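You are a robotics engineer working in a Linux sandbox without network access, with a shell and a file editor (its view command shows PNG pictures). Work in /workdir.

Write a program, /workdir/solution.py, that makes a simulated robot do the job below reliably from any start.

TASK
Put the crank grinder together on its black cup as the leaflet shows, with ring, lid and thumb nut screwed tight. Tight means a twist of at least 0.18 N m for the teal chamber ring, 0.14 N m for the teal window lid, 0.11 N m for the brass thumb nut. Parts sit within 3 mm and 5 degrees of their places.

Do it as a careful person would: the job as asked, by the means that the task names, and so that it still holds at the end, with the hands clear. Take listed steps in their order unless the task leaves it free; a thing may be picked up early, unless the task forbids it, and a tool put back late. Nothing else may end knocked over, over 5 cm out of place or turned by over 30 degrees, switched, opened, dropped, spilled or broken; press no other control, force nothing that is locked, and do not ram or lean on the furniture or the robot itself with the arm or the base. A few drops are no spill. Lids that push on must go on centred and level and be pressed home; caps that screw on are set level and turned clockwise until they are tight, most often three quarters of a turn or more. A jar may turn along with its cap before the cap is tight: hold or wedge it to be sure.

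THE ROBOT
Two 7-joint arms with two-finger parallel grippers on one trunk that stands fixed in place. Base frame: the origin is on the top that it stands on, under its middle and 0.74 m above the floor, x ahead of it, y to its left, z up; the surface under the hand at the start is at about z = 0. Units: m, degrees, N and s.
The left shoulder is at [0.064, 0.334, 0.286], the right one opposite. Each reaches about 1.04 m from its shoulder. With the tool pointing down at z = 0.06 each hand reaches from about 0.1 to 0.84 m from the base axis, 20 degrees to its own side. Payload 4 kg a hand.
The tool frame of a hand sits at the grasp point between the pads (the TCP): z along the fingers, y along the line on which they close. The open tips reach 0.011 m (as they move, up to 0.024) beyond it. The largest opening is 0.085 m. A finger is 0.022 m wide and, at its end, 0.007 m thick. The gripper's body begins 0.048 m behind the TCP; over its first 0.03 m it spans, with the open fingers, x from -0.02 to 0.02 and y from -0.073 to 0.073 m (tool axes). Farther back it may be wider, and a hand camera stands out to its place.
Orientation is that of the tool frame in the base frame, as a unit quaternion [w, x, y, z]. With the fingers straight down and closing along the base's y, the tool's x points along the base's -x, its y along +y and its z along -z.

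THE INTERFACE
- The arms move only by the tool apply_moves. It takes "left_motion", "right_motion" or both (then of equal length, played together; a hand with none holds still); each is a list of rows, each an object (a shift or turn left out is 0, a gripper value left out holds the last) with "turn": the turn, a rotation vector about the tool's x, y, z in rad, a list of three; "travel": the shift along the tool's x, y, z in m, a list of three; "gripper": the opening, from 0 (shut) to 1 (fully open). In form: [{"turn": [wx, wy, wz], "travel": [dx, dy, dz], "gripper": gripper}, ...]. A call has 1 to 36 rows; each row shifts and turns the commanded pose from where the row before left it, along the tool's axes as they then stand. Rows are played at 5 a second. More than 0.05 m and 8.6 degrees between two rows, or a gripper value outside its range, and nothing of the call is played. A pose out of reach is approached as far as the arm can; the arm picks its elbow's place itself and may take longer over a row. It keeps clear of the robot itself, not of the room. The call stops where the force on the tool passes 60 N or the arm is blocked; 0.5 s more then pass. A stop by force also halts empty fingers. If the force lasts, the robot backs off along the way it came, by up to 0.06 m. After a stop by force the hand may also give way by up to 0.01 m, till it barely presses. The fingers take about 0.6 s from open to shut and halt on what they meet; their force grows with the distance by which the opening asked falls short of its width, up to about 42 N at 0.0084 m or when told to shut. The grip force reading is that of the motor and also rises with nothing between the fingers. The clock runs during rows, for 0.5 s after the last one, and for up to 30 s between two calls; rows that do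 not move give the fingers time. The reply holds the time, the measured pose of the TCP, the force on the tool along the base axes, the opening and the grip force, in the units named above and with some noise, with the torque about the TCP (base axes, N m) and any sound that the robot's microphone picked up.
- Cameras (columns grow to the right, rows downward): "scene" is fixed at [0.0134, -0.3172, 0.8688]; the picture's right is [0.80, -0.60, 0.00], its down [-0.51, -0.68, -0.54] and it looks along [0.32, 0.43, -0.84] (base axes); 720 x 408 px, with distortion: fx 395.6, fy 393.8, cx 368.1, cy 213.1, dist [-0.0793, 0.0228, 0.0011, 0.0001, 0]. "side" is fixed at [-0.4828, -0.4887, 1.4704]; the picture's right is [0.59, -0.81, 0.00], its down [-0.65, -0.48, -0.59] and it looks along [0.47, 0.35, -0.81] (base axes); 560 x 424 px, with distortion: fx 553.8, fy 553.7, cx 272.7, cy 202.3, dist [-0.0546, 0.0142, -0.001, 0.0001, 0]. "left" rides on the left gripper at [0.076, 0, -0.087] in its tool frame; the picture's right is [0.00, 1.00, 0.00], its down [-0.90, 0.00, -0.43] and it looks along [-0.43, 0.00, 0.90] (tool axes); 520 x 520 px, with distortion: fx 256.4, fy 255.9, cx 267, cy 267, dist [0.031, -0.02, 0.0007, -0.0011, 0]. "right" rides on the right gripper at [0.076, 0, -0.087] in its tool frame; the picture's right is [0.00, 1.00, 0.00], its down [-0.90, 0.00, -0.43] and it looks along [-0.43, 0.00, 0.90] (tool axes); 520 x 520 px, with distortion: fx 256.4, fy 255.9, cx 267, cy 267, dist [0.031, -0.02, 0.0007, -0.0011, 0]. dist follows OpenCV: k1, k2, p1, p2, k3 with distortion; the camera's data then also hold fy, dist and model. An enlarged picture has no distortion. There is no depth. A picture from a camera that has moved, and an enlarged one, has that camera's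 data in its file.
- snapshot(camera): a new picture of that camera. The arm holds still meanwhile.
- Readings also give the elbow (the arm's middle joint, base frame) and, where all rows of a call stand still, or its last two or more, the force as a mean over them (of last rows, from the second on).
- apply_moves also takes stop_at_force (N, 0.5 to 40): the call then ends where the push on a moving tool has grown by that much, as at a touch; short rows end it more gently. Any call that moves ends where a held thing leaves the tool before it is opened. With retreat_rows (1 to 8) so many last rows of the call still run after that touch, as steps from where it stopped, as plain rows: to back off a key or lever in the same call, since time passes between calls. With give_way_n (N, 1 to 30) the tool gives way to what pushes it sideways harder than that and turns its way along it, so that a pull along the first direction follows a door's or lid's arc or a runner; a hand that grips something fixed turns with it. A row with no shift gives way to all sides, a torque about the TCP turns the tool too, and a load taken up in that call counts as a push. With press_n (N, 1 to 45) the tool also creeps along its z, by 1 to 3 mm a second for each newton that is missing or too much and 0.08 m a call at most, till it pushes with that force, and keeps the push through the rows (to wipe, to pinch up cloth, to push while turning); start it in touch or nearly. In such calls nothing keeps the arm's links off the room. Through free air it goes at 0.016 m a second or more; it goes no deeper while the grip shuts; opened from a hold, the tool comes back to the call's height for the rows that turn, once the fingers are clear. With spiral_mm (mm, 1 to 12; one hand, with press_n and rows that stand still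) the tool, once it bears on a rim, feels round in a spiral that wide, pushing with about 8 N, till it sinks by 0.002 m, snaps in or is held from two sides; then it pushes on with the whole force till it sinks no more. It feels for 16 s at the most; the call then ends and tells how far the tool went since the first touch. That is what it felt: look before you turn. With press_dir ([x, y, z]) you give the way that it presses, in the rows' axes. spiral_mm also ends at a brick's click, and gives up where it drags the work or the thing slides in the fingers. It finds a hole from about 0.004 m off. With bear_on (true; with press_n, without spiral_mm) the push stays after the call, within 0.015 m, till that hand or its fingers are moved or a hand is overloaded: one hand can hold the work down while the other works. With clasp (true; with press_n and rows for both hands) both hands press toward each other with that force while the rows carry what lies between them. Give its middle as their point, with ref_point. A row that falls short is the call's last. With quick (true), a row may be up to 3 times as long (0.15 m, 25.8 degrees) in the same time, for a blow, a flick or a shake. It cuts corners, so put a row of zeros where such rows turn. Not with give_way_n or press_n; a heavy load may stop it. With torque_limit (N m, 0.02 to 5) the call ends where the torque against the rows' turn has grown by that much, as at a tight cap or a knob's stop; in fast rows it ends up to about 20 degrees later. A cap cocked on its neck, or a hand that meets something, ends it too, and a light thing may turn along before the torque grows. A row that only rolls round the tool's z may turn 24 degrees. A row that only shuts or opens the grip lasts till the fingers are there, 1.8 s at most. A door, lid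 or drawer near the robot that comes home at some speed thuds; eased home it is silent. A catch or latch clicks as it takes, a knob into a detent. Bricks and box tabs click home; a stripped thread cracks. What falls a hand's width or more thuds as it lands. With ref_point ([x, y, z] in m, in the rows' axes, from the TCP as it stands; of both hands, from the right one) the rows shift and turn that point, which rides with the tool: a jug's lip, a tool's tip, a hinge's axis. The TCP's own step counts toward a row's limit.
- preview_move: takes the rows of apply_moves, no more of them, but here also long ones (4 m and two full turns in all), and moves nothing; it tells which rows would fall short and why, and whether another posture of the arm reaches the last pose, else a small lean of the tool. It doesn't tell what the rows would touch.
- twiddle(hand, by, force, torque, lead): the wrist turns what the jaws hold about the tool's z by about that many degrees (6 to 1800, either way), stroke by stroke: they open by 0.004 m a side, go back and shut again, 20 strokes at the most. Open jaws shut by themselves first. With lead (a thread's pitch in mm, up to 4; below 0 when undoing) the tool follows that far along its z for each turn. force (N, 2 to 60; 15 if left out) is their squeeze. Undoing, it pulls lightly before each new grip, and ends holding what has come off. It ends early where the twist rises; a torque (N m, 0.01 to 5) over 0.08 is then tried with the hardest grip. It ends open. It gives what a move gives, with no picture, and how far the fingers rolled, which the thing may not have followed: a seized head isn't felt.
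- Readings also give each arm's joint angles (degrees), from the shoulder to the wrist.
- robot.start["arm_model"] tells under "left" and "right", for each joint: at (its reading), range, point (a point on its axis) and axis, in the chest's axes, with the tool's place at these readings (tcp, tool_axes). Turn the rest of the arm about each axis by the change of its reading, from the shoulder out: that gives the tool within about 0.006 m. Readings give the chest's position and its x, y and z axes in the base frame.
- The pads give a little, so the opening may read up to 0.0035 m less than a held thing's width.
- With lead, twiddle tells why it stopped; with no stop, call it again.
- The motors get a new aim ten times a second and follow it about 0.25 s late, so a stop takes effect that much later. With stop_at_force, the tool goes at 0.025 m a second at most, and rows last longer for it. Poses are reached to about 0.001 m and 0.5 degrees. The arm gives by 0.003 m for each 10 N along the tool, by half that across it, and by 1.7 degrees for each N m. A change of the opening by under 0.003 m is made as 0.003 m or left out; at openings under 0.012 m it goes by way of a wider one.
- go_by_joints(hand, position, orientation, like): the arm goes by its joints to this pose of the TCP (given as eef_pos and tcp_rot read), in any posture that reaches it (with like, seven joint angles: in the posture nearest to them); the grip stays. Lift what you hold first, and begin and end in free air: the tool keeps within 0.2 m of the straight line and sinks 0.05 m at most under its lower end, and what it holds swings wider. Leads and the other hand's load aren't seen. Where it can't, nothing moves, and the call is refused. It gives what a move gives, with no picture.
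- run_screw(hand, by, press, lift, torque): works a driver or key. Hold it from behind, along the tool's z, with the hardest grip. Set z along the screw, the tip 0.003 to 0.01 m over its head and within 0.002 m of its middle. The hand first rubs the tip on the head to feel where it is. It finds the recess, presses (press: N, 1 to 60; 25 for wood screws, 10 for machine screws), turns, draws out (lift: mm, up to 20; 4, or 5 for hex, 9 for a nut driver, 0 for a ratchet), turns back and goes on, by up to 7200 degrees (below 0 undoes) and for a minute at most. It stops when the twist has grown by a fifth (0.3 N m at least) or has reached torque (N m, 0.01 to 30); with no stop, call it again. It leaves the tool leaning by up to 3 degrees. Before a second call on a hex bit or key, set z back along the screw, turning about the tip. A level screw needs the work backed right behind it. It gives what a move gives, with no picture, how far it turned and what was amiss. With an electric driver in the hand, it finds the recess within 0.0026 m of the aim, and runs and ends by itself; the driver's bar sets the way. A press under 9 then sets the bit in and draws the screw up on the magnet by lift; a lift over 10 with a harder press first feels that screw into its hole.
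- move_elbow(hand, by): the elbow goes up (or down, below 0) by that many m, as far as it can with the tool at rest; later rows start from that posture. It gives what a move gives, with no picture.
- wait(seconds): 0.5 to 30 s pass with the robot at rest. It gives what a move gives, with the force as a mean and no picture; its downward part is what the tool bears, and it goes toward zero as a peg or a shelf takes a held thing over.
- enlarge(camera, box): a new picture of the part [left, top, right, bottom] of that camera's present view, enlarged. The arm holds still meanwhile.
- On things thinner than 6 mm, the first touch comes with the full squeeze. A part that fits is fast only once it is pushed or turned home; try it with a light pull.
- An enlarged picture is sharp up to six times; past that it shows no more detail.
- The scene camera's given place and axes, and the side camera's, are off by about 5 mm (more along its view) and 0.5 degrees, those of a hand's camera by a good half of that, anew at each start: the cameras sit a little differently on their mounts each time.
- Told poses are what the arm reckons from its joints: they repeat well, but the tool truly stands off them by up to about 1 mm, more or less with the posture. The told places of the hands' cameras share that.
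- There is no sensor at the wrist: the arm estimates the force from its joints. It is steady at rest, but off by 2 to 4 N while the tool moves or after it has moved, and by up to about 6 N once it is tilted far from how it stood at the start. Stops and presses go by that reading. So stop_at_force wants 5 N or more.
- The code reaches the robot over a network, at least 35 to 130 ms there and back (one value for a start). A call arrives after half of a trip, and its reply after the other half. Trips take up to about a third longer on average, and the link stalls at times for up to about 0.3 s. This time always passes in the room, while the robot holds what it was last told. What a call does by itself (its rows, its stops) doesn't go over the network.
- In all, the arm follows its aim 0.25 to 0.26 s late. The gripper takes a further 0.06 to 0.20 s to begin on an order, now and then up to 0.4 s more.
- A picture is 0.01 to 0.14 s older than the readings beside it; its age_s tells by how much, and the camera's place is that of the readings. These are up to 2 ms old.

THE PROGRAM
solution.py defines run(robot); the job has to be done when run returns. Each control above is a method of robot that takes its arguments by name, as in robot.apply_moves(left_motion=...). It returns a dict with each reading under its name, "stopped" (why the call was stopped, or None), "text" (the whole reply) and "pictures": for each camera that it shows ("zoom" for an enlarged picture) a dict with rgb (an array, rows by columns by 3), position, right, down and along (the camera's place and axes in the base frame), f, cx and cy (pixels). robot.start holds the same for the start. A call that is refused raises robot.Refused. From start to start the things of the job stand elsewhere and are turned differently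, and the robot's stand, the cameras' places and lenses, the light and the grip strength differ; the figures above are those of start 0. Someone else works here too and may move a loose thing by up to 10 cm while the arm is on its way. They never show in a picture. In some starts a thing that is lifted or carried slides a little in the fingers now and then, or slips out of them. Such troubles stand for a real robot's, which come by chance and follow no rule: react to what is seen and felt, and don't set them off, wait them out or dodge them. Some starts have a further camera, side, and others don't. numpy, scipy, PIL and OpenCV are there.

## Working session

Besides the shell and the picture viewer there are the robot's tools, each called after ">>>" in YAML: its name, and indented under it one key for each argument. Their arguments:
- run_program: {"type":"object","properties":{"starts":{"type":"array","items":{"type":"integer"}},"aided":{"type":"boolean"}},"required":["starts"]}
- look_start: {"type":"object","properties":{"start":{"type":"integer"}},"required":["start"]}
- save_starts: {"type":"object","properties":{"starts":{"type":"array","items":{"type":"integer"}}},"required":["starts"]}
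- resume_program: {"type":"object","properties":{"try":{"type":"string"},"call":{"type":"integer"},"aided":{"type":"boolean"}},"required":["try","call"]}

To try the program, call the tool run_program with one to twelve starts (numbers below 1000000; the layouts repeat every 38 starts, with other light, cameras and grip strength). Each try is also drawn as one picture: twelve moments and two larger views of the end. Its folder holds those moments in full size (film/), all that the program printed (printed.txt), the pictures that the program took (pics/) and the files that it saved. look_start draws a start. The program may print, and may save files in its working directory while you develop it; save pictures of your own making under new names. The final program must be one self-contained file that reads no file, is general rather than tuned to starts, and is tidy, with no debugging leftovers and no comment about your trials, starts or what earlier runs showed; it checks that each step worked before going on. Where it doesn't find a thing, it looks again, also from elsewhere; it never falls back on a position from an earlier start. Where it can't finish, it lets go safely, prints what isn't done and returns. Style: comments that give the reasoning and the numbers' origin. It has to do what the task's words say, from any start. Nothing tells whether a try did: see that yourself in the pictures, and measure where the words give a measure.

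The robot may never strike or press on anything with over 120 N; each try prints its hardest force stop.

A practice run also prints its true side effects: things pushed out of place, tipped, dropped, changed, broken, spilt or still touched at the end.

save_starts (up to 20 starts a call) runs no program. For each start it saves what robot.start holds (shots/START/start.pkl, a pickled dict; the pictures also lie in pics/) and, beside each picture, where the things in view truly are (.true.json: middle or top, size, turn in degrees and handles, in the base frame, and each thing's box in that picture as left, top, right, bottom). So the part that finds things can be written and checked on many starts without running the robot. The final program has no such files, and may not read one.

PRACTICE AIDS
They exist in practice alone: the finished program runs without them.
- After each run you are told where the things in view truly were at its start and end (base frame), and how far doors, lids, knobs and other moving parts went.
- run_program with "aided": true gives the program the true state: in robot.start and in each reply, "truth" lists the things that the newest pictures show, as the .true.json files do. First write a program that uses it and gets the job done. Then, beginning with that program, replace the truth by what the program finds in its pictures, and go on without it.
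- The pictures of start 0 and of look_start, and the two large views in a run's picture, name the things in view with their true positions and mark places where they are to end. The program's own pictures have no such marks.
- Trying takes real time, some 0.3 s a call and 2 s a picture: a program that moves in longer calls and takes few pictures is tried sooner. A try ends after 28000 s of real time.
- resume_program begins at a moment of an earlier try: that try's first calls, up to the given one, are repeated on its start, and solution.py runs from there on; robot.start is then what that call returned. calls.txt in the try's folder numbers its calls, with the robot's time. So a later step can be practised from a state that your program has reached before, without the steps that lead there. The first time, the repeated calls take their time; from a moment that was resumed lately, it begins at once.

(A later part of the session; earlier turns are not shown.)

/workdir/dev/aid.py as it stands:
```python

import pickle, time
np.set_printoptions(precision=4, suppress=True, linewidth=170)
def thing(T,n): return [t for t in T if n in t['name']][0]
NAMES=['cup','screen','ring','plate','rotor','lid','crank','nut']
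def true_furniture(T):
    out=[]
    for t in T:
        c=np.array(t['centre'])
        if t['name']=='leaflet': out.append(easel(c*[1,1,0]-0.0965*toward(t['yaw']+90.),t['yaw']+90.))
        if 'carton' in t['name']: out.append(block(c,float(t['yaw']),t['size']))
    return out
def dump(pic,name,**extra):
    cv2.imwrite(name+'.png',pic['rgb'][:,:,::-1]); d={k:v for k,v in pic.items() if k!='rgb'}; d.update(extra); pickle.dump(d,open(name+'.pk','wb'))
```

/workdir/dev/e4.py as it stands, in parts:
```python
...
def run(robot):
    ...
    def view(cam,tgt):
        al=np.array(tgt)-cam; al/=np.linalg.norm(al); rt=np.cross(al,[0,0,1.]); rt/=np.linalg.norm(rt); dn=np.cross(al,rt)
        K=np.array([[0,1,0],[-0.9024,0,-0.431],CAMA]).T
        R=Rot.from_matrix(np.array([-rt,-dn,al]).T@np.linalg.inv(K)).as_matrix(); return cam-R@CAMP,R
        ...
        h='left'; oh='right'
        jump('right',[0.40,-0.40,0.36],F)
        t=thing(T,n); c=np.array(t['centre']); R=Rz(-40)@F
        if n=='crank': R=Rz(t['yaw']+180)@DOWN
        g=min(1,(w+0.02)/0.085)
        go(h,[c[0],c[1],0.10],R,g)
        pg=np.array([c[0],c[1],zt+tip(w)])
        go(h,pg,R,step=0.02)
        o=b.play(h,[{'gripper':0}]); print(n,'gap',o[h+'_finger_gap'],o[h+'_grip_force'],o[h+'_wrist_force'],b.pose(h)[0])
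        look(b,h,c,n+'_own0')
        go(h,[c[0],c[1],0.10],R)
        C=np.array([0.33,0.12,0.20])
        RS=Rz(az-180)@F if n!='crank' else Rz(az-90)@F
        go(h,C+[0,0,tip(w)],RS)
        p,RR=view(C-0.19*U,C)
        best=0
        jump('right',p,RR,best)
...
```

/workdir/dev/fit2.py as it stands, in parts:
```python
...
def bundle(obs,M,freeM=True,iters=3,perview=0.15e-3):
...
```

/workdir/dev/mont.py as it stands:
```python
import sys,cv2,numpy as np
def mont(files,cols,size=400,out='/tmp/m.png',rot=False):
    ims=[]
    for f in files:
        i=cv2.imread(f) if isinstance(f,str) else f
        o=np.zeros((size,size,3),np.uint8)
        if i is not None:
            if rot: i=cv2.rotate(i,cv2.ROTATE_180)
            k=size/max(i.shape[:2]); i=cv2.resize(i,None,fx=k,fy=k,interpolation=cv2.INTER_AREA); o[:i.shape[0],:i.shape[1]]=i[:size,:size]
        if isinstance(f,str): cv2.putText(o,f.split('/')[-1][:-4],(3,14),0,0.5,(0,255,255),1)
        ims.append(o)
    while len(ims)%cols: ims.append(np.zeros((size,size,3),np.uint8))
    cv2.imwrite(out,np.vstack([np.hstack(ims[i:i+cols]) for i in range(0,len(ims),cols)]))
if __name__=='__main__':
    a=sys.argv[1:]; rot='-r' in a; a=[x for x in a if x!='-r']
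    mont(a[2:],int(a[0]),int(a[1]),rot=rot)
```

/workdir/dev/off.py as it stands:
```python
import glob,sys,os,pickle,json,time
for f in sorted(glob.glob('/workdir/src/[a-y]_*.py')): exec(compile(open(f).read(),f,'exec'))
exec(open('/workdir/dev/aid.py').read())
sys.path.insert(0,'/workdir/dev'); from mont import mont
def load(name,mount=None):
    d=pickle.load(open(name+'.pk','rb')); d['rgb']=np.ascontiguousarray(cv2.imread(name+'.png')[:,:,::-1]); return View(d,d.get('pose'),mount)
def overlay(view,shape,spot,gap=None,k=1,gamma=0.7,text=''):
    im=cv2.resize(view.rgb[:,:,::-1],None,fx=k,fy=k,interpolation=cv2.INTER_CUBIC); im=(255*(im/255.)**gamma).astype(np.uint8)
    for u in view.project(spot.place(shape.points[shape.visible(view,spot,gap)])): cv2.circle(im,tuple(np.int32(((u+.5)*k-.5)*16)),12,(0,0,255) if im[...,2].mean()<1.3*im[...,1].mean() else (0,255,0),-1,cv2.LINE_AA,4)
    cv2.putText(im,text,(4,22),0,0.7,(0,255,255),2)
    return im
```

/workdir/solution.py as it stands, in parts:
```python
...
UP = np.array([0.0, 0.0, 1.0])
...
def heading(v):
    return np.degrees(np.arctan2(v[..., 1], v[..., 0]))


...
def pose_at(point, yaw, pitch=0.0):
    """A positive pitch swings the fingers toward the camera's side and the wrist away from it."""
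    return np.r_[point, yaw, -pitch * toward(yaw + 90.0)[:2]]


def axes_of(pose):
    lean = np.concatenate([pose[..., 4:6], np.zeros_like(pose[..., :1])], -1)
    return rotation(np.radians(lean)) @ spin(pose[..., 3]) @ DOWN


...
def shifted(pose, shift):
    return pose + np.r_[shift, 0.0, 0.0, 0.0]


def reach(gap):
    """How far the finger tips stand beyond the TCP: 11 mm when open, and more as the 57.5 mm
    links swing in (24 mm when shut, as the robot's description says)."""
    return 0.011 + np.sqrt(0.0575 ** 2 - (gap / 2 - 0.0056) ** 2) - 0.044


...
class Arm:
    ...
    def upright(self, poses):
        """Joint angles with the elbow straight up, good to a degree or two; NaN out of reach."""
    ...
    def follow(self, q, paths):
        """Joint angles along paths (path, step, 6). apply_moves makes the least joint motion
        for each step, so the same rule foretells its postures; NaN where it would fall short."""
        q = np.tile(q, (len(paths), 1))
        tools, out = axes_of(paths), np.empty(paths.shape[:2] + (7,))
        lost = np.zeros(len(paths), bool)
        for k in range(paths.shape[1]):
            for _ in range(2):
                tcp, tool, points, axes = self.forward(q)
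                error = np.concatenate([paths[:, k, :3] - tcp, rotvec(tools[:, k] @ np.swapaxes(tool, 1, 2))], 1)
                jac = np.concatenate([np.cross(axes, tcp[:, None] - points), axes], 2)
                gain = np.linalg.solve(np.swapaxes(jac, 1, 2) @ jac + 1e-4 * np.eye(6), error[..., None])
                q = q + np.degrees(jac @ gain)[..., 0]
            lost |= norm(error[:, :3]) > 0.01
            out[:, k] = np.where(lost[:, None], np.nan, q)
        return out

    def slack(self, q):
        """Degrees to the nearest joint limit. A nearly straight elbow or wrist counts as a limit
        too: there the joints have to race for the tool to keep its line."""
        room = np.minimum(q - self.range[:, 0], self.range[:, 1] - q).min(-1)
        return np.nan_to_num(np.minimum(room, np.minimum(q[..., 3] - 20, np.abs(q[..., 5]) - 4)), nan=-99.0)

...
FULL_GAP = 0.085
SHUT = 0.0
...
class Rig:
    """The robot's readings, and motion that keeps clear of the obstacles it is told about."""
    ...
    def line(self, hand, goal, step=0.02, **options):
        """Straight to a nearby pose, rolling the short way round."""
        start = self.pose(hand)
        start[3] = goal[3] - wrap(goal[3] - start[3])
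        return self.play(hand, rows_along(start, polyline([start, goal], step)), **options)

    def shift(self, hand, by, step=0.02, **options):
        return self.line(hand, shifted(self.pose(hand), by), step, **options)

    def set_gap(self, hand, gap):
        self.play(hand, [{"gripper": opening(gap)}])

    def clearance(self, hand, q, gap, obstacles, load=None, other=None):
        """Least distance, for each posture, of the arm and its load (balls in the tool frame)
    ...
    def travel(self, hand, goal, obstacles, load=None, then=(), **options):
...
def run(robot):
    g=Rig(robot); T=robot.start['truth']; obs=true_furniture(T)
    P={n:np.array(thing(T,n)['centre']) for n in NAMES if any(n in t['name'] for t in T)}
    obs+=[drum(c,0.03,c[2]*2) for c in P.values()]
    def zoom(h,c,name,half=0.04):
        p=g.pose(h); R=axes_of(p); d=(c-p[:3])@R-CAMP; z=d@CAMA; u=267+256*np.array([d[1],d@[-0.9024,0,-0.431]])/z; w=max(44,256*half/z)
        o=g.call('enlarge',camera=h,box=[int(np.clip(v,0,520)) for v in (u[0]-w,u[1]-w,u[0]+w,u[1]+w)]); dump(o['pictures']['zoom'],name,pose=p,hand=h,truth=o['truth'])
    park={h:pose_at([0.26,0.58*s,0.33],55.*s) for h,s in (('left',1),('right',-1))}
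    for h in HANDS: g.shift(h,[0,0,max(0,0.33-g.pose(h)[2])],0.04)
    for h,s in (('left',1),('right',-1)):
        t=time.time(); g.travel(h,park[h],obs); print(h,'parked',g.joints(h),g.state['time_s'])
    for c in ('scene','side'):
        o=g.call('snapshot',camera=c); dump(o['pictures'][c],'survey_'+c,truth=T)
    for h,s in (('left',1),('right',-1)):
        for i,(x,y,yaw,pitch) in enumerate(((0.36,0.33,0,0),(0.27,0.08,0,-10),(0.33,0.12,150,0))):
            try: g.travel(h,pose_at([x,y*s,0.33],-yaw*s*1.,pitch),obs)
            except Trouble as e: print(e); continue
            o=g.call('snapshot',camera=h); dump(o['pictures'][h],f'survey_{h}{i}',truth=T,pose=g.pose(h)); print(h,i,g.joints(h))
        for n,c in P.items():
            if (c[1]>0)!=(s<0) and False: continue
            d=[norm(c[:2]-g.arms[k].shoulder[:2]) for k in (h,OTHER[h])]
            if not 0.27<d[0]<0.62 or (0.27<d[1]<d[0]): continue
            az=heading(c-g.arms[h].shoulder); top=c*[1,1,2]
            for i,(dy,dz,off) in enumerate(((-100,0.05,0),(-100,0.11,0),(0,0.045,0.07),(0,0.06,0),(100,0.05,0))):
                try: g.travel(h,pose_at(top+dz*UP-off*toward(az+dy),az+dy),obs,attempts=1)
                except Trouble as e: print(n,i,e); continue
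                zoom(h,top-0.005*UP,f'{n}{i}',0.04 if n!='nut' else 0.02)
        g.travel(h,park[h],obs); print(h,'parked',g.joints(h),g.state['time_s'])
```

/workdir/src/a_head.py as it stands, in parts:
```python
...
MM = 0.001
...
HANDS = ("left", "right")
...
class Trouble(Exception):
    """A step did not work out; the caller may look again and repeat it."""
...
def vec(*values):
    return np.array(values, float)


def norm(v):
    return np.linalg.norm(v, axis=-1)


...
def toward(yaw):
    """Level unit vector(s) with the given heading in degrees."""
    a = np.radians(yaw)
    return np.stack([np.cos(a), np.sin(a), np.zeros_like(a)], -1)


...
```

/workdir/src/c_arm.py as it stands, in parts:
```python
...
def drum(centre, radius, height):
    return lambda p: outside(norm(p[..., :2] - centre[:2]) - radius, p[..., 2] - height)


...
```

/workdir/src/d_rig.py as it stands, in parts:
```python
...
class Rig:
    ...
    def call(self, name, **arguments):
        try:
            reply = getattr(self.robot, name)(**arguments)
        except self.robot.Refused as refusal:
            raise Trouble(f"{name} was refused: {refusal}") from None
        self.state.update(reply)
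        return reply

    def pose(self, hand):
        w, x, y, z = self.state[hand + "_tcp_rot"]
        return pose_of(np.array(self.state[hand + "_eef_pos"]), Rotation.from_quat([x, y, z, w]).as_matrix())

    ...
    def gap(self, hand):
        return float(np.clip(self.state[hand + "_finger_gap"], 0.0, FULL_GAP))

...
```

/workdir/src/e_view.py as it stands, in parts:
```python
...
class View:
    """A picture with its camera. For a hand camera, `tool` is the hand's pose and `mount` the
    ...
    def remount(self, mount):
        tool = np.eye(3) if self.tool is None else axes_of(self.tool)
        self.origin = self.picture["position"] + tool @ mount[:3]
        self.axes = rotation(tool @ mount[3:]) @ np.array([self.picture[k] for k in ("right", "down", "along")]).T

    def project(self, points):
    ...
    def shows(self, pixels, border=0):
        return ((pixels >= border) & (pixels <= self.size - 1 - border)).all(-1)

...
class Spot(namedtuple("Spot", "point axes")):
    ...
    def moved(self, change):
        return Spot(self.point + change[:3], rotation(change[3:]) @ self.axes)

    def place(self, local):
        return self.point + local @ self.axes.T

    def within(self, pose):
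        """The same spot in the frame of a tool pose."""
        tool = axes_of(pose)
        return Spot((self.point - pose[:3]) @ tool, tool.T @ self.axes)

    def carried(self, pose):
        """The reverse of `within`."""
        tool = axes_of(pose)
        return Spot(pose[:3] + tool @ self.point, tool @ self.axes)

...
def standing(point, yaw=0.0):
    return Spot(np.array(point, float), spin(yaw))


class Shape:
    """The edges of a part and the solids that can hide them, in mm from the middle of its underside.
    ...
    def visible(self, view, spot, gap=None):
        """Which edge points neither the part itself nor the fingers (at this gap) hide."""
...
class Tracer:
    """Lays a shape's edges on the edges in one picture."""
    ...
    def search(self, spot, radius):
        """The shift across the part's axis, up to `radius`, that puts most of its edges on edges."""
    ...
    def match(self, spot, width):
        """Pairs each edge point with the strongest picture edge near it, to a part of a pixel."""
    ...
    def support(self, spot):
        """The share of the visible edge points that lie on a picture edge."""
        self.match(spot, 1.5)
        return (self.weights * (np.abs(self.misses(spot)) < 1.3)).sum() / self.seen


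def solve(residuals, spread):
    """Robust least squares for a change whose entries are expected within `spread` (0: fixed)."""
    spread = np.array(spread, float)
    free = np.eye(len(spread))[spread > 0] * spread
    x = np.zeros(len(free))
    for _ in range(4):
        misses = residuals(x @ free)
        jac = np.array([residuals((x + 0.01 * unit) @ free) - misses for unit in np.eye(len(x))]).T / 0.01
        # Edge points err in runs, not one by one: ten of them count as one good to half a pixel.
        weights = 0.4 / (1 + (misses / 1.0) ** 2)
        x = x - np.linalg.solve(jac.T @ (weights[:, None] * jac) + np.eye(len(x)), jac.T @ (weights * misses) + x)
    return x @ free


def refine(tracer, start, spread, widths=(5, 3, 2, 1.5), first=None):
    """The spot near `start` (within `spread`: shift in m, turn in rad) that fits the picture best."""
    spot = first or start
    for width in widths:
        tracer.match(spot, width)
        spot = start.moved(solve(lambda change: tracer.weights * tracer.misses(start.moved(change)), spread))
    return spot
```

View /tmp/m.png

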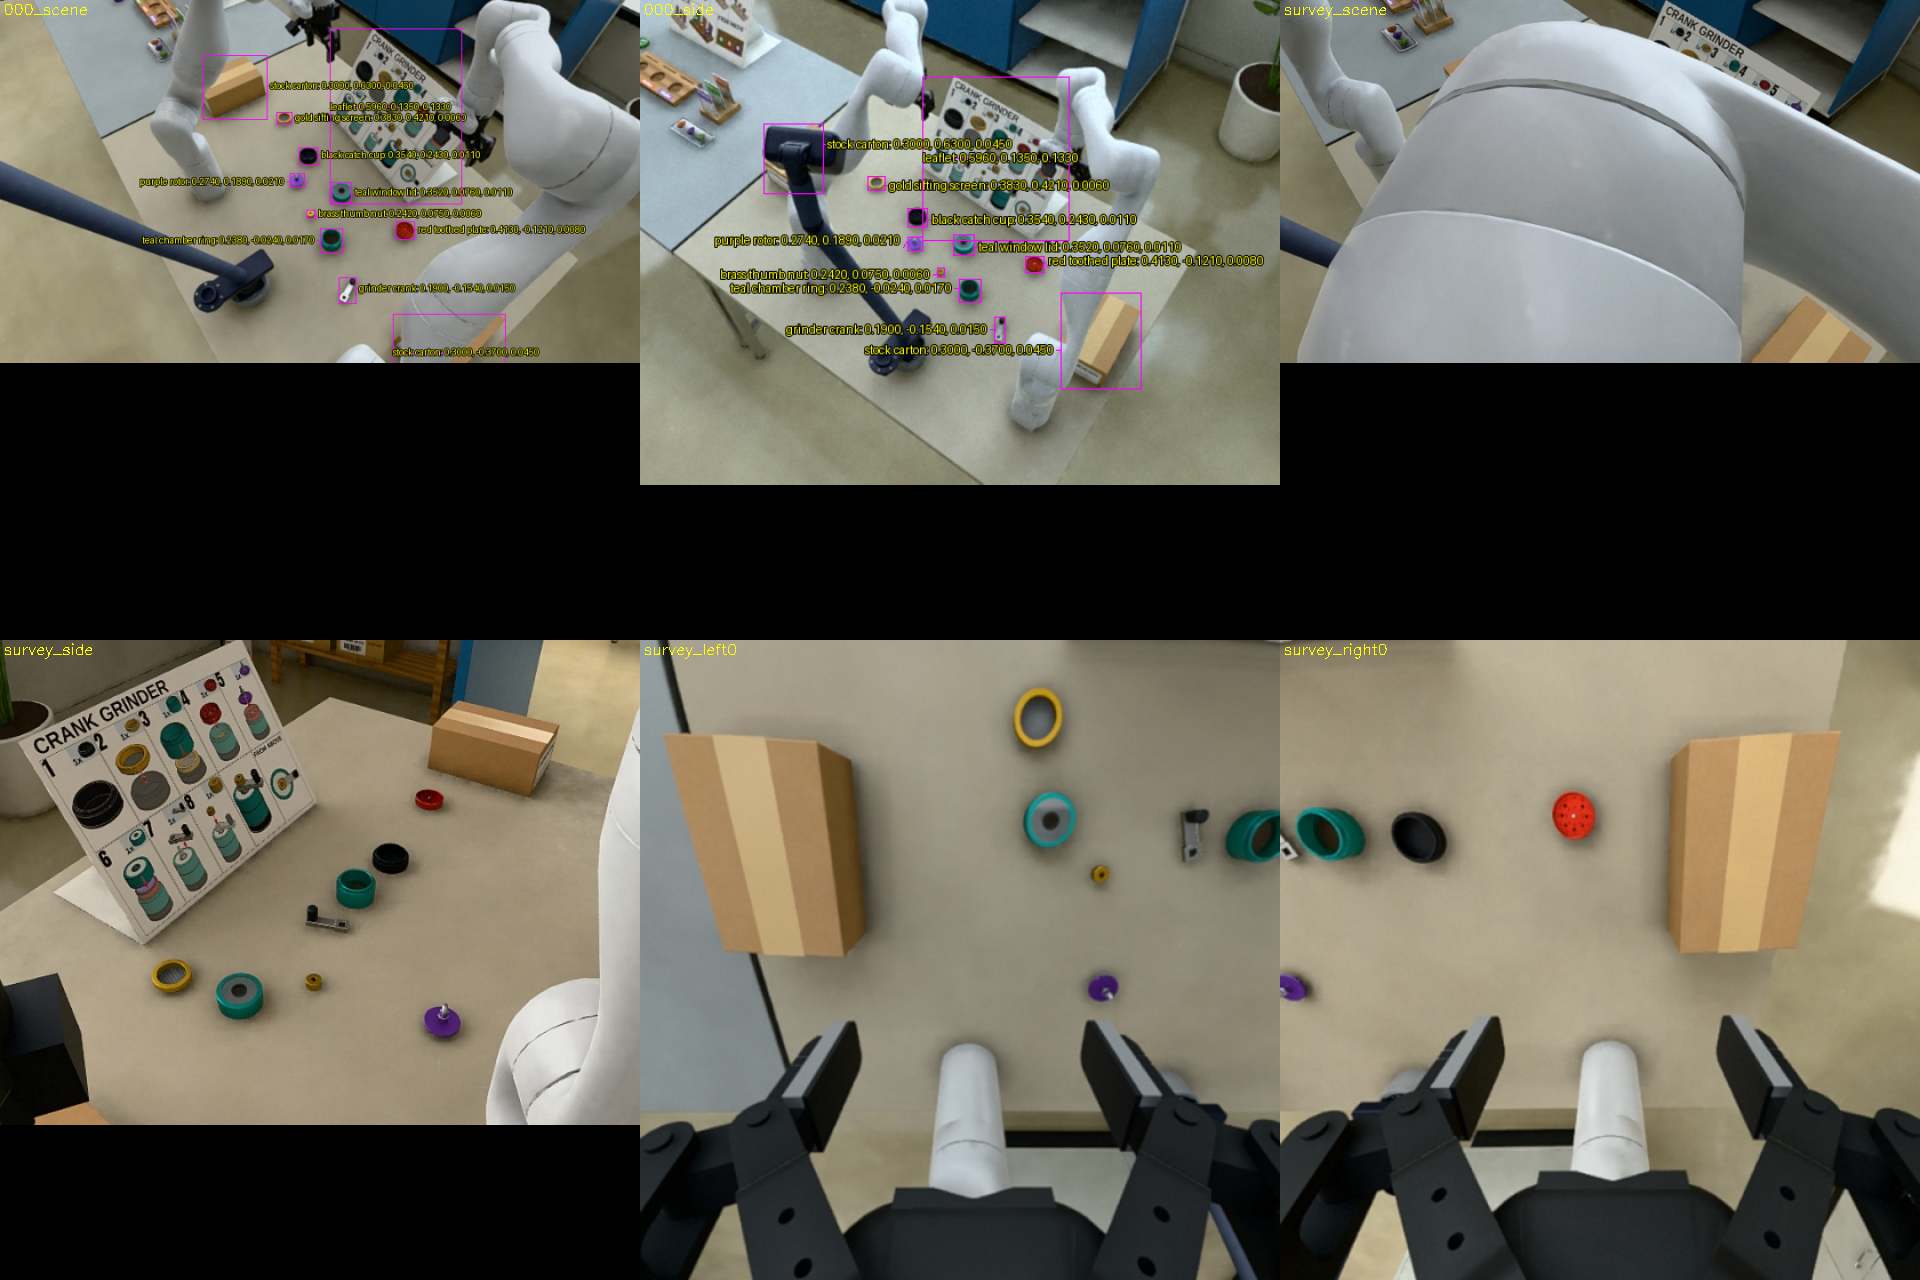

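```bash
cd /workdir; cat > src/f_parts.py <<'E'


# ---------------------------------------------------------------- the parts

def square(half, z):
    corners = [(half, half), (-half, half), (-half, -half), (half, -half)]
    return [(*a, z, *b, z) for a, b in zip(corners, corners[1:] + corners[:1])]


class Part:
    """Sizes in mm, measured on enlarged pictures. width: between the jaws; tip: height of the
    finger tips over the part's underside when it is held; seat: height of its underside in the
    finished grinder; bulk: upright drums (x, radius, height) that cover it."""

    def __init__(self, name, width, tip, seat, bulk, **edges):
        self.name, self.width, self.tip, self.seat = name, width * MM, tip * MM, seat * MM
        self.bulk = np.array(bulk) * MM
        self.radius, self.height = (self.bulk[:, 0] + self.bulk[:, 1]).max(), self.bulk[:, 2].max()
        self.shape = Shape(**edges)

    def obstacles(self, spot):
        return [drum(spot.place(vec(x, 0, 0)), radius, spot.point[2] + height) for x, radius, height in self.bulk]


CUP = Part("cup", 56, 3, 0, [(0, 28, 21)],
           circles=[(28, 15.5), (21.97, 20.35), (22.8, 21.2), (24, 21.3), (24.9, 20.2)],
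           tubes=[(22.1, 27.8, 0, 15.3), (22.1, 24.7, 0, 20.1)])
SCREEN = Part("screen", 49, 5.5, 17.2, [(0, 24.5, 12.4)],
              circles=[(24.55, 11.7), (23.8, 12.5), (18.42, 12)], tubes=[(18.5, 24.4, 4, 11.6)])
RING = Part("ring", 56, 12, 16.2, [(0, 28, 33)],
            circles=[(27.95, 27.5), (21.95, 32.3), (22.8, 33.1), (24, 33.2), (24.7, 32)],
            tubes=[(22.1, 27.8, 0, 27.3), (22.1, 24.6, 0, 31.9)])
PLATE = Part("plate", 49, 6, 45.3, [(0, 24.5, 16)],
             circles=[(24.55, 15.25), (22.28, 15.35), (22.9, 16.1), (23.85, 16.2), (1.5, 14.6)],
             tubes=[(22.4, 24.4, 4, 15.2)])
ROTOR = Part("rotor", 12, 14, 52.5, [(0, 21.5, 11), (0, 6, 41)],
             circles=[(21.55, 10.5), (6.05, 21.3), (2, 41.2), (3, 39.9)],
             tubes=[(0, 21.4, 7, 10.4), (0, 5.9, 0, 21.2), (0, 4.5, 0, 30), (0, 2.9, 0, 39.8)])
LID = Part("lid", 56, 7, 44.3, [(0, 28, 22.5)],
           circles=[(28, 21.4), (27.1, 22.5), (22.4, 22.5), (9.65, 22.5), (6.62, 22.6)], tubes=[(22.5, 27.8, 0, 21.3)])
CRANK = Part("crank", 18, 1.5, 74.5, [(0, 12, 8), (21, 9, 8), (42, 9, 30.5)],
             circles=[(7.48, 28.15, 42.1), (5.53, 30.5, 42.1)], tubes=[(0, 7.3, 8, 28, 42.1)],
             lines=square(8.93, 7.7) + square(4.4, 7.7) + [(10, y, 7.35, 46, y, 7.35) for y in (-6.8, 6.8)])
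NUT = Part("nut", 20, 2, 82.5, [(0, 10, 12)],
           circles=[(9.45, 12), (10, 11.1), (3.45, 11.45)], tubes=[(3.6, 9.8, 0, 11)])
# The order of the leaflet's eight steps.
ORDER = (CUP, SCREEN, RING, PLATE, ROTOR, LID, CRANK, NUT)
# The rotor's 8 mm square, which the crank's hole has to meet.
SHAFT = Shape(lines=square(4, 29.9) + square(4, 22), tubes=[(0, 3, 0, 40.5), (0, 3.9, 0, 29)])
E
cat > src/g_eyes.py <<'E'


# ---------------------------------------------------------------- measuring from close by

# How far a hand camera may sit off its told place (m) and turn (rad), in the tool's axes.
MOUNT_SPREAD = (0.003, 0.003, 0.006, 0.007, 0.007, 0.007)


class Eyes:
    """The hand cameras, with what has been learnt about how they sit on their hands."""

    def __init__(self, rig):
        self.rig = rig
        self.first = {hand: View(rig.robot.start["pictures"][hand], rig.pose(hand)) for hand in HANDS}
        self.mounts = {}

    def zoom(self, hand, point, half):
        """An enlarged picture of what lies within `half` of the point."""
        first = self.first[hand]
        seen = standing(point).within(self.rig.pose(hand)).carried(first.tool).point
        # Enlarging more than six times shows no more detail.
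        pixel, size = first.project(seen), max(half * first.scale(seen), first.size[0] / 12)
        if not first.shows(pixel):
            raise Trouble("the place is out of the camera's view")
        box = np.clip(np.r_[pixel - size, pixel + size], 0, np.tile(first.size, 2))
        picture = self.rig.call("enlarge", camera=hand, box=[int(v) for v in box])["pictures"]["zoom"]
        return View(picture, self.rig.pose(hand), self.mounts.get(hand))

    def tracer(self, hand, part, spot, margin):
        middle = spot.place(vec(part.bulk[:, 0].mean(), 0, 0.7 * part.height))
        half = part.radius - part.bulk[:, 0].mean() + 0.15 * part.height + margin + 0.004
        return Tracer(self.zoom(hand, middle, half), part.shape, self.rig.gap(hand))

    def calibrate(self, hand, tracers, spots):
        """Finds the camera's mount from views of one standing part from several sides. Each view
        may be off by 0.15 mm of its own, as the arm's readings are."""
        middle = standing(np.r_[np.mean([spot.point[:2] for spot in spots], 0), spots[0].point[2].round(1)], spots[0].yaw)

        def arrange(x):
            for tracer in tracers:
                tracer.view.remount(x[:6])
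            return [middle.moved(np.r_[np.r_[x[6:8], 0] + own, 0, 0, x[8]]) for own in x[9:].reshape(-1, 3)]

        spread = MOUNT_SPREAD + (0.005, 0.005, 0.02) + (0.00015,) * 3 * len(tracers)
        for width in (2, 2, 1.5):
            for tracer, spot in zip(tracers, spots):
                tracer.match(spot, width)
            x = solve(lambda x: np.concatenate([t.weights * t.misses(spot) for t, spot in zip(tracers, arrange(x))]), spread)
            spots = arrange(x)
        self.mounts[hand] = x[:6]
        return spots[0], min(tracer.support(spot) for tracer, spot in zip(tracers, spots))


def find(tracer, guess, radius, spread, depths=(0,), yaws=(0,)):
    """The best fit within `radius` of the guess, tried at several depths along the line of sight
    and several yaws, and the share of its edges that the picture bears out."""
    sight = guess.point - tracer.view.origin
    starts = [guess.moved(np.r_[depth * sight / norm(sight), np.radians(yaw) * guess.axes[:, 2]]) for depth in depths for yaw in yaws]
    spot = max((tracer.search(start, radius) for start in starts), key=lambda found: found[1])[0]
    spot = refine(tracer, spot, spread)
    return spot, tracer.support(spot)
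E
python3 - <<'E'
import re
s=open('/workdir/src/e_view.py').read()
s=s.replace('''    for _ in range(4):
        misses = residuals(x @ free)''','''    # The first round takes all points alike; later ones discount those that lie far off.
    for scale in (30.0, 2.0, 1.0, 1.0, 1.0):
        misses = residuals(x @ free)''').replace("weights = 0.4 / (1 + (misses / 1.0) ** 2)","weights = 0.4 / (1 + (misses / scale) ** 2)")
open('/workdir/src/e_view.py','w').write(s)
E
cat > dev/t_cal.py <<'E'
exec(open('/workdir/dev/off.py').read())
mounts,robs=pickle.load(open('/tmp/bundle.pk','rb'))
E=Eyes.__new__(Eyes); E.mounts={}
for run in ('008_start4','008_start9','008_start18'):
    for P in ORDER:
        trs=[];sps=[];t0=time.time()
        for f in sorted(glob.glob(f'runs/{run}/{P.name}?.pk')):
            v=load(f[:-3]); t=thing(v.picture['truth'],P.name); c=np.array(t['centre'])*[1,1,0]-(0.0205*toward(t['yaw']) if P is CRANK else 0)
            tr=Tracer(v,P.shape); sp,su=find(tr,standing(c,t['yaw']),0.008,[.003,.003,.003,0,0,.05*(P is CRANK)],np.arange(-0.014,0.0141,0.002)); trs.append(tr); sps.append(sp)
        h=v.picture['hand']; sp,su=E.calibrate(h,trs,sps); d=E.mounts[h]-mounts[run,h]
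        e=lambda p:(d[:3]+np.cross(d[3:],vec(*p)-[0.076,0,-0.087]))*1000
        print(run,P.name.ljust(6),h.ljust(5),round(float(su),2),(sp.point-c)*1000,'err held',e((0,0,0.01)).round(2),'nadir',e((0.07,0,0.05)).round(2),round(time.time()-t0,2))
E
python3 dev/t_cal.py
```

```text
008_start4 cup    right 0.88 [ 0.6227 -0.2427  0.0934] err held [ 0.12 -0.1  -0.13] nadir [ 0.09  0.01 -0.08] 1.41
008_start4 screen left  0.87 [-0.18    0.3461 -0.0104] err held [-0.16 -0.   -0.03] nadir [-0.14  0.01 -0.08] 0.88
008_start4 ring   right 0.81 [ 0.5772 -0.1291 -0.013 ] err held [ 0.29  0.02 -0.18] nadir [ 0.14 -0.08  0.08] 1.25
008_start4 plate  right 0.87 [ 0.5251 -0.3646 -0.0017] err held [ 0.17  0.13 -0.03] nadir [ 0.05 -0.09  0.18] 1.16
008_start4 rotor  right 0.84 [ 0.6863 -0.053  -0.0068] err held [ 0.3   0.04 -0.12] nadir [ 0.19 -0.02  0.07] 0.56
008_start4 lid    left  0.9 [-0.075   0.0598  0.0768] err held [ 0.15  0.04 -0.01] nadir [ 0.08 -0.17  0.11] 1.09
008_start4 crank  left  0.85 [ 0.6632 -0.0397  0.0364] err held [ 0.12  0.03 -0.21] nadir [ 0.09 -0.2  -0.15] 0.91
008_start4 nut    left  0.81 [-0.2388 -0.4284  0.0696] err held [-0.13  0.02  0.47] nadir [-0.05  0.15  0.33] 0.82
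008_start9 cup    right 0.81 [-0.0465 -0.3295  0.1983] err held [0.2  0.04 0.12] nadir [0.09 0.11 0.33] 1.36
008_start9 screen left  0.91 [-0.3187 -0.5602  0.1191] err held [-0.03  0.02 -0.03] nadir [-0.04 -0.05 -0.01] 0.89
008_start9 ring   left  0.87 [-0.5316 -0.5985  0.0661] err held [0.1  0.15 0.13] nadir [0.04 0.14 0.23] 1.01
008_start9 plate  right 0.82 [ 0.2012 -0.0615  0.1672] err held [0.09 0.02 0.05] nadir [-0.03 -0.11  0.26] 1.2
008_start9 rotor  left  0.86 [ 0.2565 -0.3405 -0.0252] err held [-0.21  0.19  0.03] nadir [-0.16  0.13 -0.06] 0.59
008_start9 lid    left  0.86 [-0.0169  0.1309  0.0992] err held [ 0.29  0.07 -0.29] nadir [ 0.2   0.07 -0.14] 1.13
008_start9 crank  right 0.88 [-0.1102 -0.0907  0.0596] err held [ 0.25 -0.31 -0.01] nadir [ 0.08 -0.09  0.29] 0.96
008_start9 nut    left  0.83 [0.0717 0.0038 0.0114] err held [-0.21  0.01  0.24] nadir [-0.07 -0.03 -0.  ] 0.81
008_start18 cup    left  0.85 [-0.0859  0.1724  0.1007] err held [-0.09 -0.03  0.06] nadir [-0.08  0.08  0.03] 1.24
008_start18 screen left  0.85 [-0.0971  0.3034  0.111 ] err held [-0.11 -0.12 -0.05] nadir [-0.18 -0.09  0.06] 0.77
008_start18 ring   right 0.88 [-0.1762 -0.1581 -0.0466] err held [ 0.14 -0.05 -0.18] nadir [ 0.12 -0.06 -0.15] 1.17
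008_start18 plate  right 0.88 [-0.1141 -0.1965  0.0557] err held [ 0.14 -0.04 -0.19] nadir [ 0.11  0.16 -0.13] 1.1
008_start18 rotor  right 0.88 [-0.4251  0.756  -0.0055] err held [ 0.03  0.03 -0.31] nadir [ 0.04 -0.08 -0.33] 0.55
008_start18 lid    left  0.87 [ 0.1822 -0.3506  0.0063] err held [ 0.49  0.16 -0.09] nadir [ 0.27 -0.06  0.29] 1.03
008_start18 crank  left  0.85 [-0.1286 -0.1277  0.122 ] err held [-0.11  0.3   0.3 ] nadir [-0.11  0.04  0.31] 0.84
008_start18 nut    left  0.84 [0.6277 0.222  0.0802] err held [ 0.05 -0.06  0.49] nadir [ 0.07 -0.1   0.44] 0.74
```

```bash
cd /workdir; cat > dev/build.sh <<'E'
#!/bin/bash
# usage: dev/build.sh [extra dev files]  -> solution.py
cd /workdir; cat src/[a-y]_*.py "$@" > solution.py; python3 -m py_compile solution.py && wc -l solution.py
E
chmod +x dev/build.sh
cat > dev/x_base.py <<'E'

PARTS={p.name:p for p in ORDER}
def true_spot(T,p):
    t=thing(T,p.name); return standing(np.array(t['centre'])*[1,1,0]-(0.0205*toward(t['yaw']) if p is CRANK else 0),t['yaw'])
class X:
    def __init__(s,robot,state=None):
        s.g=Rig(robot); s.robot=robot
        if state is None:
            s.e=Eyes(s.g); T=robot.start['truth']; s.T=T
            s.loose={p:true_spot(T,p) for p in ORDER}; s.stack=s.loose.pop(CUP); s.on=[CUP]
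        s.furn=true_furniture(s.T); s.k=0
    def log(s,*a): print(f"[{s.g.state['time_s']:.1f}]",*a)
    def obs(s,but=None,stack=True):
        o=list(s.furn)
        for p,sp in s.loose.items():
            if p is not but: o+=p.obstacles(sp)
        if stack:
            for p in s.on: o+=p.obstacles(standing(s.stack.point+p.seat*UP,getattr(s,'cyaw',0.)))
        return o
    def park(s,h):
        k=1 if h=='left' else -1
        s.g.travel(h,pose_at([0.42,0.56*k,0.34],30.*k),s.obs())
    def rank(s,h,poses,gap,obs,load=None):
        q=s.g.arms[h].upright(poses); sl=s.g.arms[h].slack(q).min(-1); cl=s.g.clearance(h,q,gap,obs,load,other=False).min(-1)
        return np.where((sl>3)&(cl>0.002),np.minimum(cl,0.012)*1000+np.minimum(sl,25)/5-np.abs(q[...,6]).max(-1)/100,-99)
    def see(s,h,p,guess,radius=0.006,spread=(.002,.002,.001,0,0,0),name=None,**kw):
        tr=s.e.tracer(h,p,guess,radius); sp,su=find(tr,guess,radius,spread,**kw)
        s.k+=1; im=tr.view.rgb[:,:,::-1].copy()
        for u in tr.view.project(sp.place(p.shape.points[p.shape.visible(tr.view,sp,tr.gap)])): cv2.circle(im,tuple(np.int32(u*16)),12,(0,255,0),-1,cv2.LINE_AA,4)
        nm=f'v{s.k:02d}_{name or p.name}'; cv2.imwrite(nm+'_o.png',im); dump(tr.view.picture,nm,pose=tr.view.tool,mount=s.e.mounts.get(h),gap=tr.gap,spot=tuple(sp),guess=tuple(guess),part=p.name)
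        s.log('see',nm,'d',(sp.point-guess.point)*1000,'z',round(sp.point[2]*1000,2),'tilt',round(sp.tilt,2),'su',round(float(su),2))
        return sp,tr
    def calib(s,h):
        g=s.g; trs=[];sps=[]; az=heading(s.stack.point-g.arms[h].shoulder); top=s.stack.point+0.021*UP
        for dy,dz,off in ((-100,0.05,0),(0,0.045,0.07),(0,0.11,0),(100,0.05,0)):
            g.travel(h,pose_at(top+dz*UP-off*toward(az+dy),az+dy),s.obs())
            sp,tr=s.see(h,CUP,s.stack,0.008,(.003,.003,.003,0,0,0),depths=np.arange(-0.014,0.0141,0.002)); trs.append(tr); sps.append(sp)
        s.stack,su=s.e.calibrate(h,trs,sps); s.log('mount',h,s.e.mounts[h],su)
    def pick(s,h,p):
        g=s.g; sp=s.loose[p]; gap=min(p.width+0.018,FULL_GAP)
        yaws=sp.yaw+vec(0,180) if p is CRANK else np.arange(0,360,10.)
        grasp=lambda sp,y:pose_at(sp.point+(p.tip+reach(p.width))*UP,y)
        lift=p.height-p.tip+0.02
        poses=np.array([[shifted(grasp(sp,y),d*UP) for d in (0,lift)] for y in yaws]); sc=s.rank(h,poses,gap,s.obs(p)); i=sc.argmax(); y=yaws[i]
        g.set_gap(h,FULL_GAP); g.travel(h,poses[i,1],s.obs(),then=[poses[i,0]])
        sp,_=s.see(h,p,sp,spread=(.002,.002,.001,0,0,.05*(p is CRANK)))
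        if p is CRANK: y=sp.yaw+180*i
        sp=standing(sp.point*[1,1,0],sp.yaw)
        g.set_gap(h,gap); g.line(h,shifted(grasp(sp,y),0.015*UP)); g.line(h,grasp(sp,y),0.005); s.log('grasp err',(g.pose(h)-grasp(sp,y))[:3]*1000); g.set_gap(h,SHUT); s.log('gap',g.gap(h),g.state[h+'_grip_force'])
        s.held=sp.within(g.pose(h)); del s.loose[p]; g.shift(h,0.045*UP,0.015)
    def load(s,p):
        b=[np.r_[s.held.place(vec(x,0,0.01)+(r-0.01)*toward(a)),0.01] for x,r,hh in p.bulk for a in np.arange(0,360,45.)]
        return np.array(b)
    def tool_for(s,spot,yaw):
        R=axes_of(pose_at([0,0,0],yaw)); return np.r_[spot-R@s.held.point,yaw,0,0]
    def hover(s,h,p,below,yaw=None):
        g=s.g; top=max(q.seat+q.height for q in s.on)
        az=heading(s.stack.point-g.arms[h].shoulder); y=az if yaw is None else yaw
        over=s.tool_for(s.stack.point+(top+0.012)*UP,y); look=shifted(over,-0.07*toward(y))
        g.travel(h,look,s.obs(),s.load(p),then=[over])
        sp,tr=s.see(h,below,standing(s.stack.point+below.seat*UP,getattr(s,'cyaw',0.)),name='stack_'+below.name); s.stack=standing(sp.point*[1,1,0])
        return y,top
    def inhand(s,h,p):
        g=s.g; guess=s.held.carried(g.pose(h)); sp,_=s.see(h,p,guess,0.003,(.002,.002,.002,.03,.03,.03*(p is CRANK)),name='held_'+p.name); s.held=sp.within(g.pose(h)); s.log('held',s.held.point*1000)
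        return sp
    def lower(s,h,p,y,top,entry):
        g=s.g; at=lambda z:s.tool_for(s.stack.point+z*UP,y)
        g.line(h,at(top+0.012)); s.log('over err',(g.pose(h)-at(top+0.012))*[1000,1000,1000,1,1,1])
        g.line(h,at(entry+0.003),0.003); s.log('hover err',(g.pose(h)-at(entry+0.003))*[1000,1000,1000,1,1,1])
        st=g.line(h,at(p.seat-0.002),0.001,stop_at_force=6); s.report(h,p,st)
    def report(s,h,p,st=None):
        g=s.g; sp=s.held.carried(g.pose(h)); s.log('  rel',(sp.point-s.stack.point)*1000,'seat',p.seat*1000,'yaw',round(g.pose(h)[3],1),'F',g.state[h+'_wrist_force'],'T',g.state[h+'_torque'],'gap',g.gap(h),st)
    def release(s,h,p,up=0.05):
        g=s.g; g.set_gap(h,min(p.width+0.018,FULL_GAP)); g.shift(h,up*UP,0.015); s.on.append(p); g.set_gap(h,FULL_GAP)
        sp,_=s.see(h,p,standing(s.stack.point+p.seat*UP,getattr(s,'cyaw',0.)),0.004,(.002,.002,.003,.03,.03,.03*(p is CRANK)),name='check_'+p.name,depths=np.arange(-0.008,0.0041,0.002))
    def save(s,name): pickle.dump(dict(T=s.T,loose={p.name:tuple(v) for p,v in s.loose.items()},stack=tuple(s.stack),on=[p.name for p in s.on],held=tuple(getattr(s,'held',s.stack)),mounts=s.e.mounts,first={h:({k:v for k,v in f.picture.items() if k!='rgb'},f.tool) for h,f in s.e.first.items()}),open(name,'wb'))
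E
cat > dev/e6.py <<'E'
def run(robot):
    s=X(robot); g=s.g
    for h in HANDS: g.shift(h,[0,0,max(0,0.33-g.pose(h)[2])],0.04)
    for h in HANDS: s.park(h)
    h='left'; s.calib(h)
    s.pick(h,SCREEN); y,top=s.hover(h,SCREEN,CUP); s.inhand(h,SCREEN); s.lower(h,SCREEN,y,top,0.0212); s.release(h,SCREEN)
    az=heading(s.stack.point-g.arms[h].shoulder)
    s.pick(h,RING); y,top=s.hover(h,RING,SCREEN,az+120); s.inhand(h,RING); s.lower(h,RING,y,top,0.0296)
    s.save('st.pk')
    for i in range(4):
        o=g.call('apply_moves',left_motion=[{'turn':[0,0,np.radians(10)]}]*6,press_n=15,torque_limit=0.25); s.report(h,RING,o['stopped']); print(o['text'])
        if o['stopped']: break
    s.release(h,RING); print(g.call('snapshot',camera=h)['truth'])
E
dev/build.sh dev/aid.py dev/x_base.py dev/e6.py
```

```text
804 solution.py
```

>>> run_program:
  starts: [4]
  aided: true

```text
start 4: the program ran to its end; ended at 89 s after 63 calls; force stops 0; side effects: none; picture: runs/009_start4/film.png
truly, at the start (base frame, m): black catch cup middle [0.415, -0.105, 0.011], turned -65.0 degrees; gold sifting screen middle [0.531, 0.26, 0.006], turned -34.0 degrees; red toothed plate middle [0.439, -0.29, 0.008], turned -92.0 degrees; purple rotor middle [0.214, 0.134, 0.021], turned 147.0 degrees; grinder crank middle [0.42, 0.067, 0.015], turned 21.0 degrees; teal chamber ring middle [0.42, -0.008, 0.017], turned -93.0 degrees; teal window lid middle [0.436, 0.239, 0.011], turned -13.0 degrees; brass thumb nut middle [0.376, 0.167, 0.006], turned -44.0 degrees; stock carton middle [0.4, -0.47, 0.045], turned -87.0 degrees; leaflet middle [0.699, 0.03, 0.133], turned -90.0 degrees
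truly, at the end (base frame, m): black catch cup middle [0.42, -0.108, 0.011], turned -66.0 degrees; gold sifting screen middle [0.42, -0.108, 0.023], turned -81.0 degrees; red toothed plate middle [0.439, -0.29, 0.008], turned -92.0 degrees; purple rotor middle [0.214, 0.134, 0.021], turned 147.0 degrees; grinder crank middle [0.42, 0.067, 0.015], turned 21.0 degrees; teal chamber ring middle [0.353, -0.014, 0.017], turned -92.0 degrees; teal window lid middle [0.436, 0.239, 0.011], turned -13.0 degrees; brass thumb nut middle [0.376, 0.167, 0.006], turned -44.0 degrees; leaflet middle [0.699, 0.03, 0.133], turned -90.0 degrees; stock carton middle [0.4, -0.47, 0.045], turned -87.0 degrees
58]
chest axes: [[1.0, 0.0, 0.0002], [0.0, 1.0, 0.0], [-0.0002, 0.0, 1.0]]
[84.1]   rel [ 7.5035 -1.7537 10.6235] seat 16.2 yaw -170.4 F [1.8, -2.2, 14.4] T [-0.13, 0.26, 0.06] gap 0.0 None
time_s: 84.1
left_eef_pos: [0.4202, -0.1085, 0.0427]
left_tcp_rot: [0.002, -0.084, 0.996, -0.005]
left_wrist_force: [1.8, -2.2, 14.4]
left_torque: [-0.13, 0.26, 0.06]
left_finger_gap: 0.0
left_grip_force: 16.1
left_joint angles: [30.5, 57.3, -39.2, 78.8, 39.2, 57.1, 92.6]
left_elbow: [0.3671, 0.157, 0.517]
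right_eef_pos: [0.4201, -0.5604, 0.3412]
right_tcp_rot: [0.001, 0.966, -0.258, 0.0]
right_wrist_force: [0.7, -1.0, -1.5]
right_torque: [0.14, 0.15, -0.12]
right_finger_gap: 0.0851
right_grip_force: 0.0
right_joint angles: [-41.2, 16.5, -11.9, 81.0, 3.5, 82.8, -0.5]
right_elbow: [0.146, -0.4118, 0.69]
left joints allow a turn about the tool's z of: [100.0, -330.0]
chest position: [-0.0, -0.0, 0.2858]
chest axes: [[1.0, 0.0, 0.0002], [0.0, 1.0, -0.0001], [-0.0002, 0.0001, 1.0]]
[88.5] see v12_check_ring d [ 3.3172 -2.9249 -4.9675] z 11.23 tilt 1.13 su 0.18
[{'name': 'black catch cup', 'centre': [0.42, -0.108, 0.011], 'size': [0.056, 0.056, 0.021], 'yaw': -66.0, 'tilt': 0, 'foot_top_z': [0.0, 0.021]}, {'name': 'gold sifting screen', 'centre': [0.42, -0.108, 0.023], 'size': [0.049, 0.049, 0.012], 'yaw': -81.0, 'tilt': 0, 'foot_top_z': [0.017, 0.029]}, {'name': 'red toothed plate', 'centre': [0.439, -0.29, 0.008], 'size': [0.049, 0.049, 0.016], 'yaw': -92.0, 'tilt': 0, 'foot_top_z': [0.0, 0.016]}, {'name': 'purple rotor', 'centre': [0.214, 0.134, 0.021], 'size': [0.043, 0.043, 0.041], 'yaw': 147.0, 'tilt': 0, 'foot_top_z': [0.0, 0.041]}, {'name': 'grinder crank', 'centre': [0.42, 0.067, 0.015], 'size': [0.059, 0.018, 0.03], 'yaw': 21.0, 'tilt': 0, 'foot_top_z': [0.0, 0.03]}, {'name': 'teal chamber ring', 'centre': [0.353, -0.014, 0.017], 'size': [0.056, 0.056, 0.033], 'yaw': -92.0, 'tilt': 0, 'foot_top_z': [0.0, 0.033]}, {'name': 'teal window lid', 'centre': [0.436, 0.239, 0.011], 'size': [0.056, 0.056, 0.022], 'yaw': -13.0, 'tilt': 0, 'foot_top_z': [0.0, 0.023]}, {'name': 'brass thumb nut', 'centre': [0.376, 0.167, 0.006], 'size': [0.02, 0.02, 0.012], 'yaw': -44.0, 'tilt': 0, 'foot_top_z': [0.0, 0.012]}, {'name': 'leaflet', 'centre': [0.699, 0.03, 0.133], 'size': [0.42, 0.193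, 0.265], 'yaw': -90.0, 'tilt': 0, 'foot_top_z': [0.0, 0.265]}, {'name': 'stock carton', 'centre': [0.4, -0.47, 0.045], 'size': [0.13, 0.2, 0.09], 'yaw': -87.0, 'tilt': 0, 'foot_top_z': [0.0, 0.09]}]
```

```bash
cd /workdir; grep '^\[[0-9]' runs/009_start4/printed.txt; python3 dev/mont.py 4 400 runs/009_start4/v*_o.png
```

```text
[20.0] see v01_cup d [ 0.0069  1.0286 -0.881 ] z -0.88 tilt 0.0 su 0.89
[23.7] see v02_cup d [-0.2662  0.1897 -1.289 ] z -1.29 tilt 0.0 su 0.9
[25.6] see v03_cup d [-0.7685  0.3211 -0.965 ] z -0.96 tilt 0.0 su 0.9
[29.3] see v04_cup d [ 0.5125 -0.9174 -0.814 ] z -0.81 tilt 0.0 su 0.89
[29.3] mount left [-0.0004 -0.0007 -0.0015 -0.003   0.006   0.0077] 0.8731097
[33.4] see v05_screen d [-0.0876  0.4555 -0.2419] z -0.24 tilt 0.0 su 0.91
[36.7] grasp err [-1.1124  0.2445  0.2949]
[38.4] gap 0.0493 25.6
[44.5] see v06_stack_cup d [-0.0609 -0.4354  0.347 ] z 0.31 tilt 0.0 su 0.86
[44.5] see v07_held_screen d [-0.7288  1.0667 -0.1529] z 31.95 tilt 1.4 su 0.58
[44.5] held [-0.7971 -0.319  28.353 ]
[46.3] over err [-0.1662  0.4339 -0.853  -0.1586  0.2069 -0.0985]
[47.5] hover err [-0.2662 -0.3661  0.747  -0.1586 -0.3103  0.1478]
[50.1]   rel [ 0.0873 -0.8678 16.6447] seat 17.2 yaw -50.9 F [1.8, 0.7, 3.8] T [-0.07, 0.28, 0.08] gap 0.0493 None
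[53.8] see v08_check_screen d [ 0.5689 -2.0311 -0.2689] z 16.93 tilt 0.19 su 0.89
[56.3] see v09_ring d [-1.4324  6.9973  0.4969] z 0.5 tilt 0.0 su 0.04
[59.7] grasp err [ 0.2324 -0.3973  0.5426]
[61.3] gap 0.0 21.2
[67.5] see v10_stack_screen d [ 1.1287 -1.9083 -0.061 ] z 17.14 tilt 0.0 su 0.94
[67.5] see v11_held_ring d [-1.4404 -2.3964  0.5018] z 42.4 tilt 0.69 su 0.07
[67.5] held [-3.2119 -0.7157 32.0959]
[69.2] over err [ 0.0525 -0.4253  0.0041 -0.1348 -0.1593  0.0294]
[70.7] hover err [-0.5475  0.1747 -0.6959 -0.1348  0.     -0.    ]
[74.9]   rel [-0.1264 -0.0391 13.6041] seat 16.2 yaw 69.6 F [1.4, 0.6, 0.8] T [-0.23, 0.27, 0.01] gap 0.0 None
[77.0]   rel [ 1.2535 -0.8438 10.2766] seat 16.2 yaw 9.6 F [0.3, -0.9, 14.7] T [-0.16, 0.21, -0.05] gap 0.0 None
[79.2]   rel [ 1.378  -0.0557 10.4682] seat 16.2 yaw -50.5 F [1.5, -3.1, 15.5] T [0.11, 0.58, -0.07] gap 0.0 None
[81.9]   rel [ 4.2252  1.5271 10.4855] seat 16.2 yaw -110.5 F [-0.6, -0.7, 13.9] T [0.11, 0.25, -0.06] gap 0.0 None
[84.1]   rel [ 7.5035 -1.7537 10.6235] seat 16.2 yaw -170.4 F [1.8, -2.2, 14.4] T [-0.13, 0.26, 0.06] gap 0.0 None
[88.5] see v12_check_ring d [ 3.3172 -2.9249 -4.9675] z 11.23 tilt 1.13 su 0.18
```

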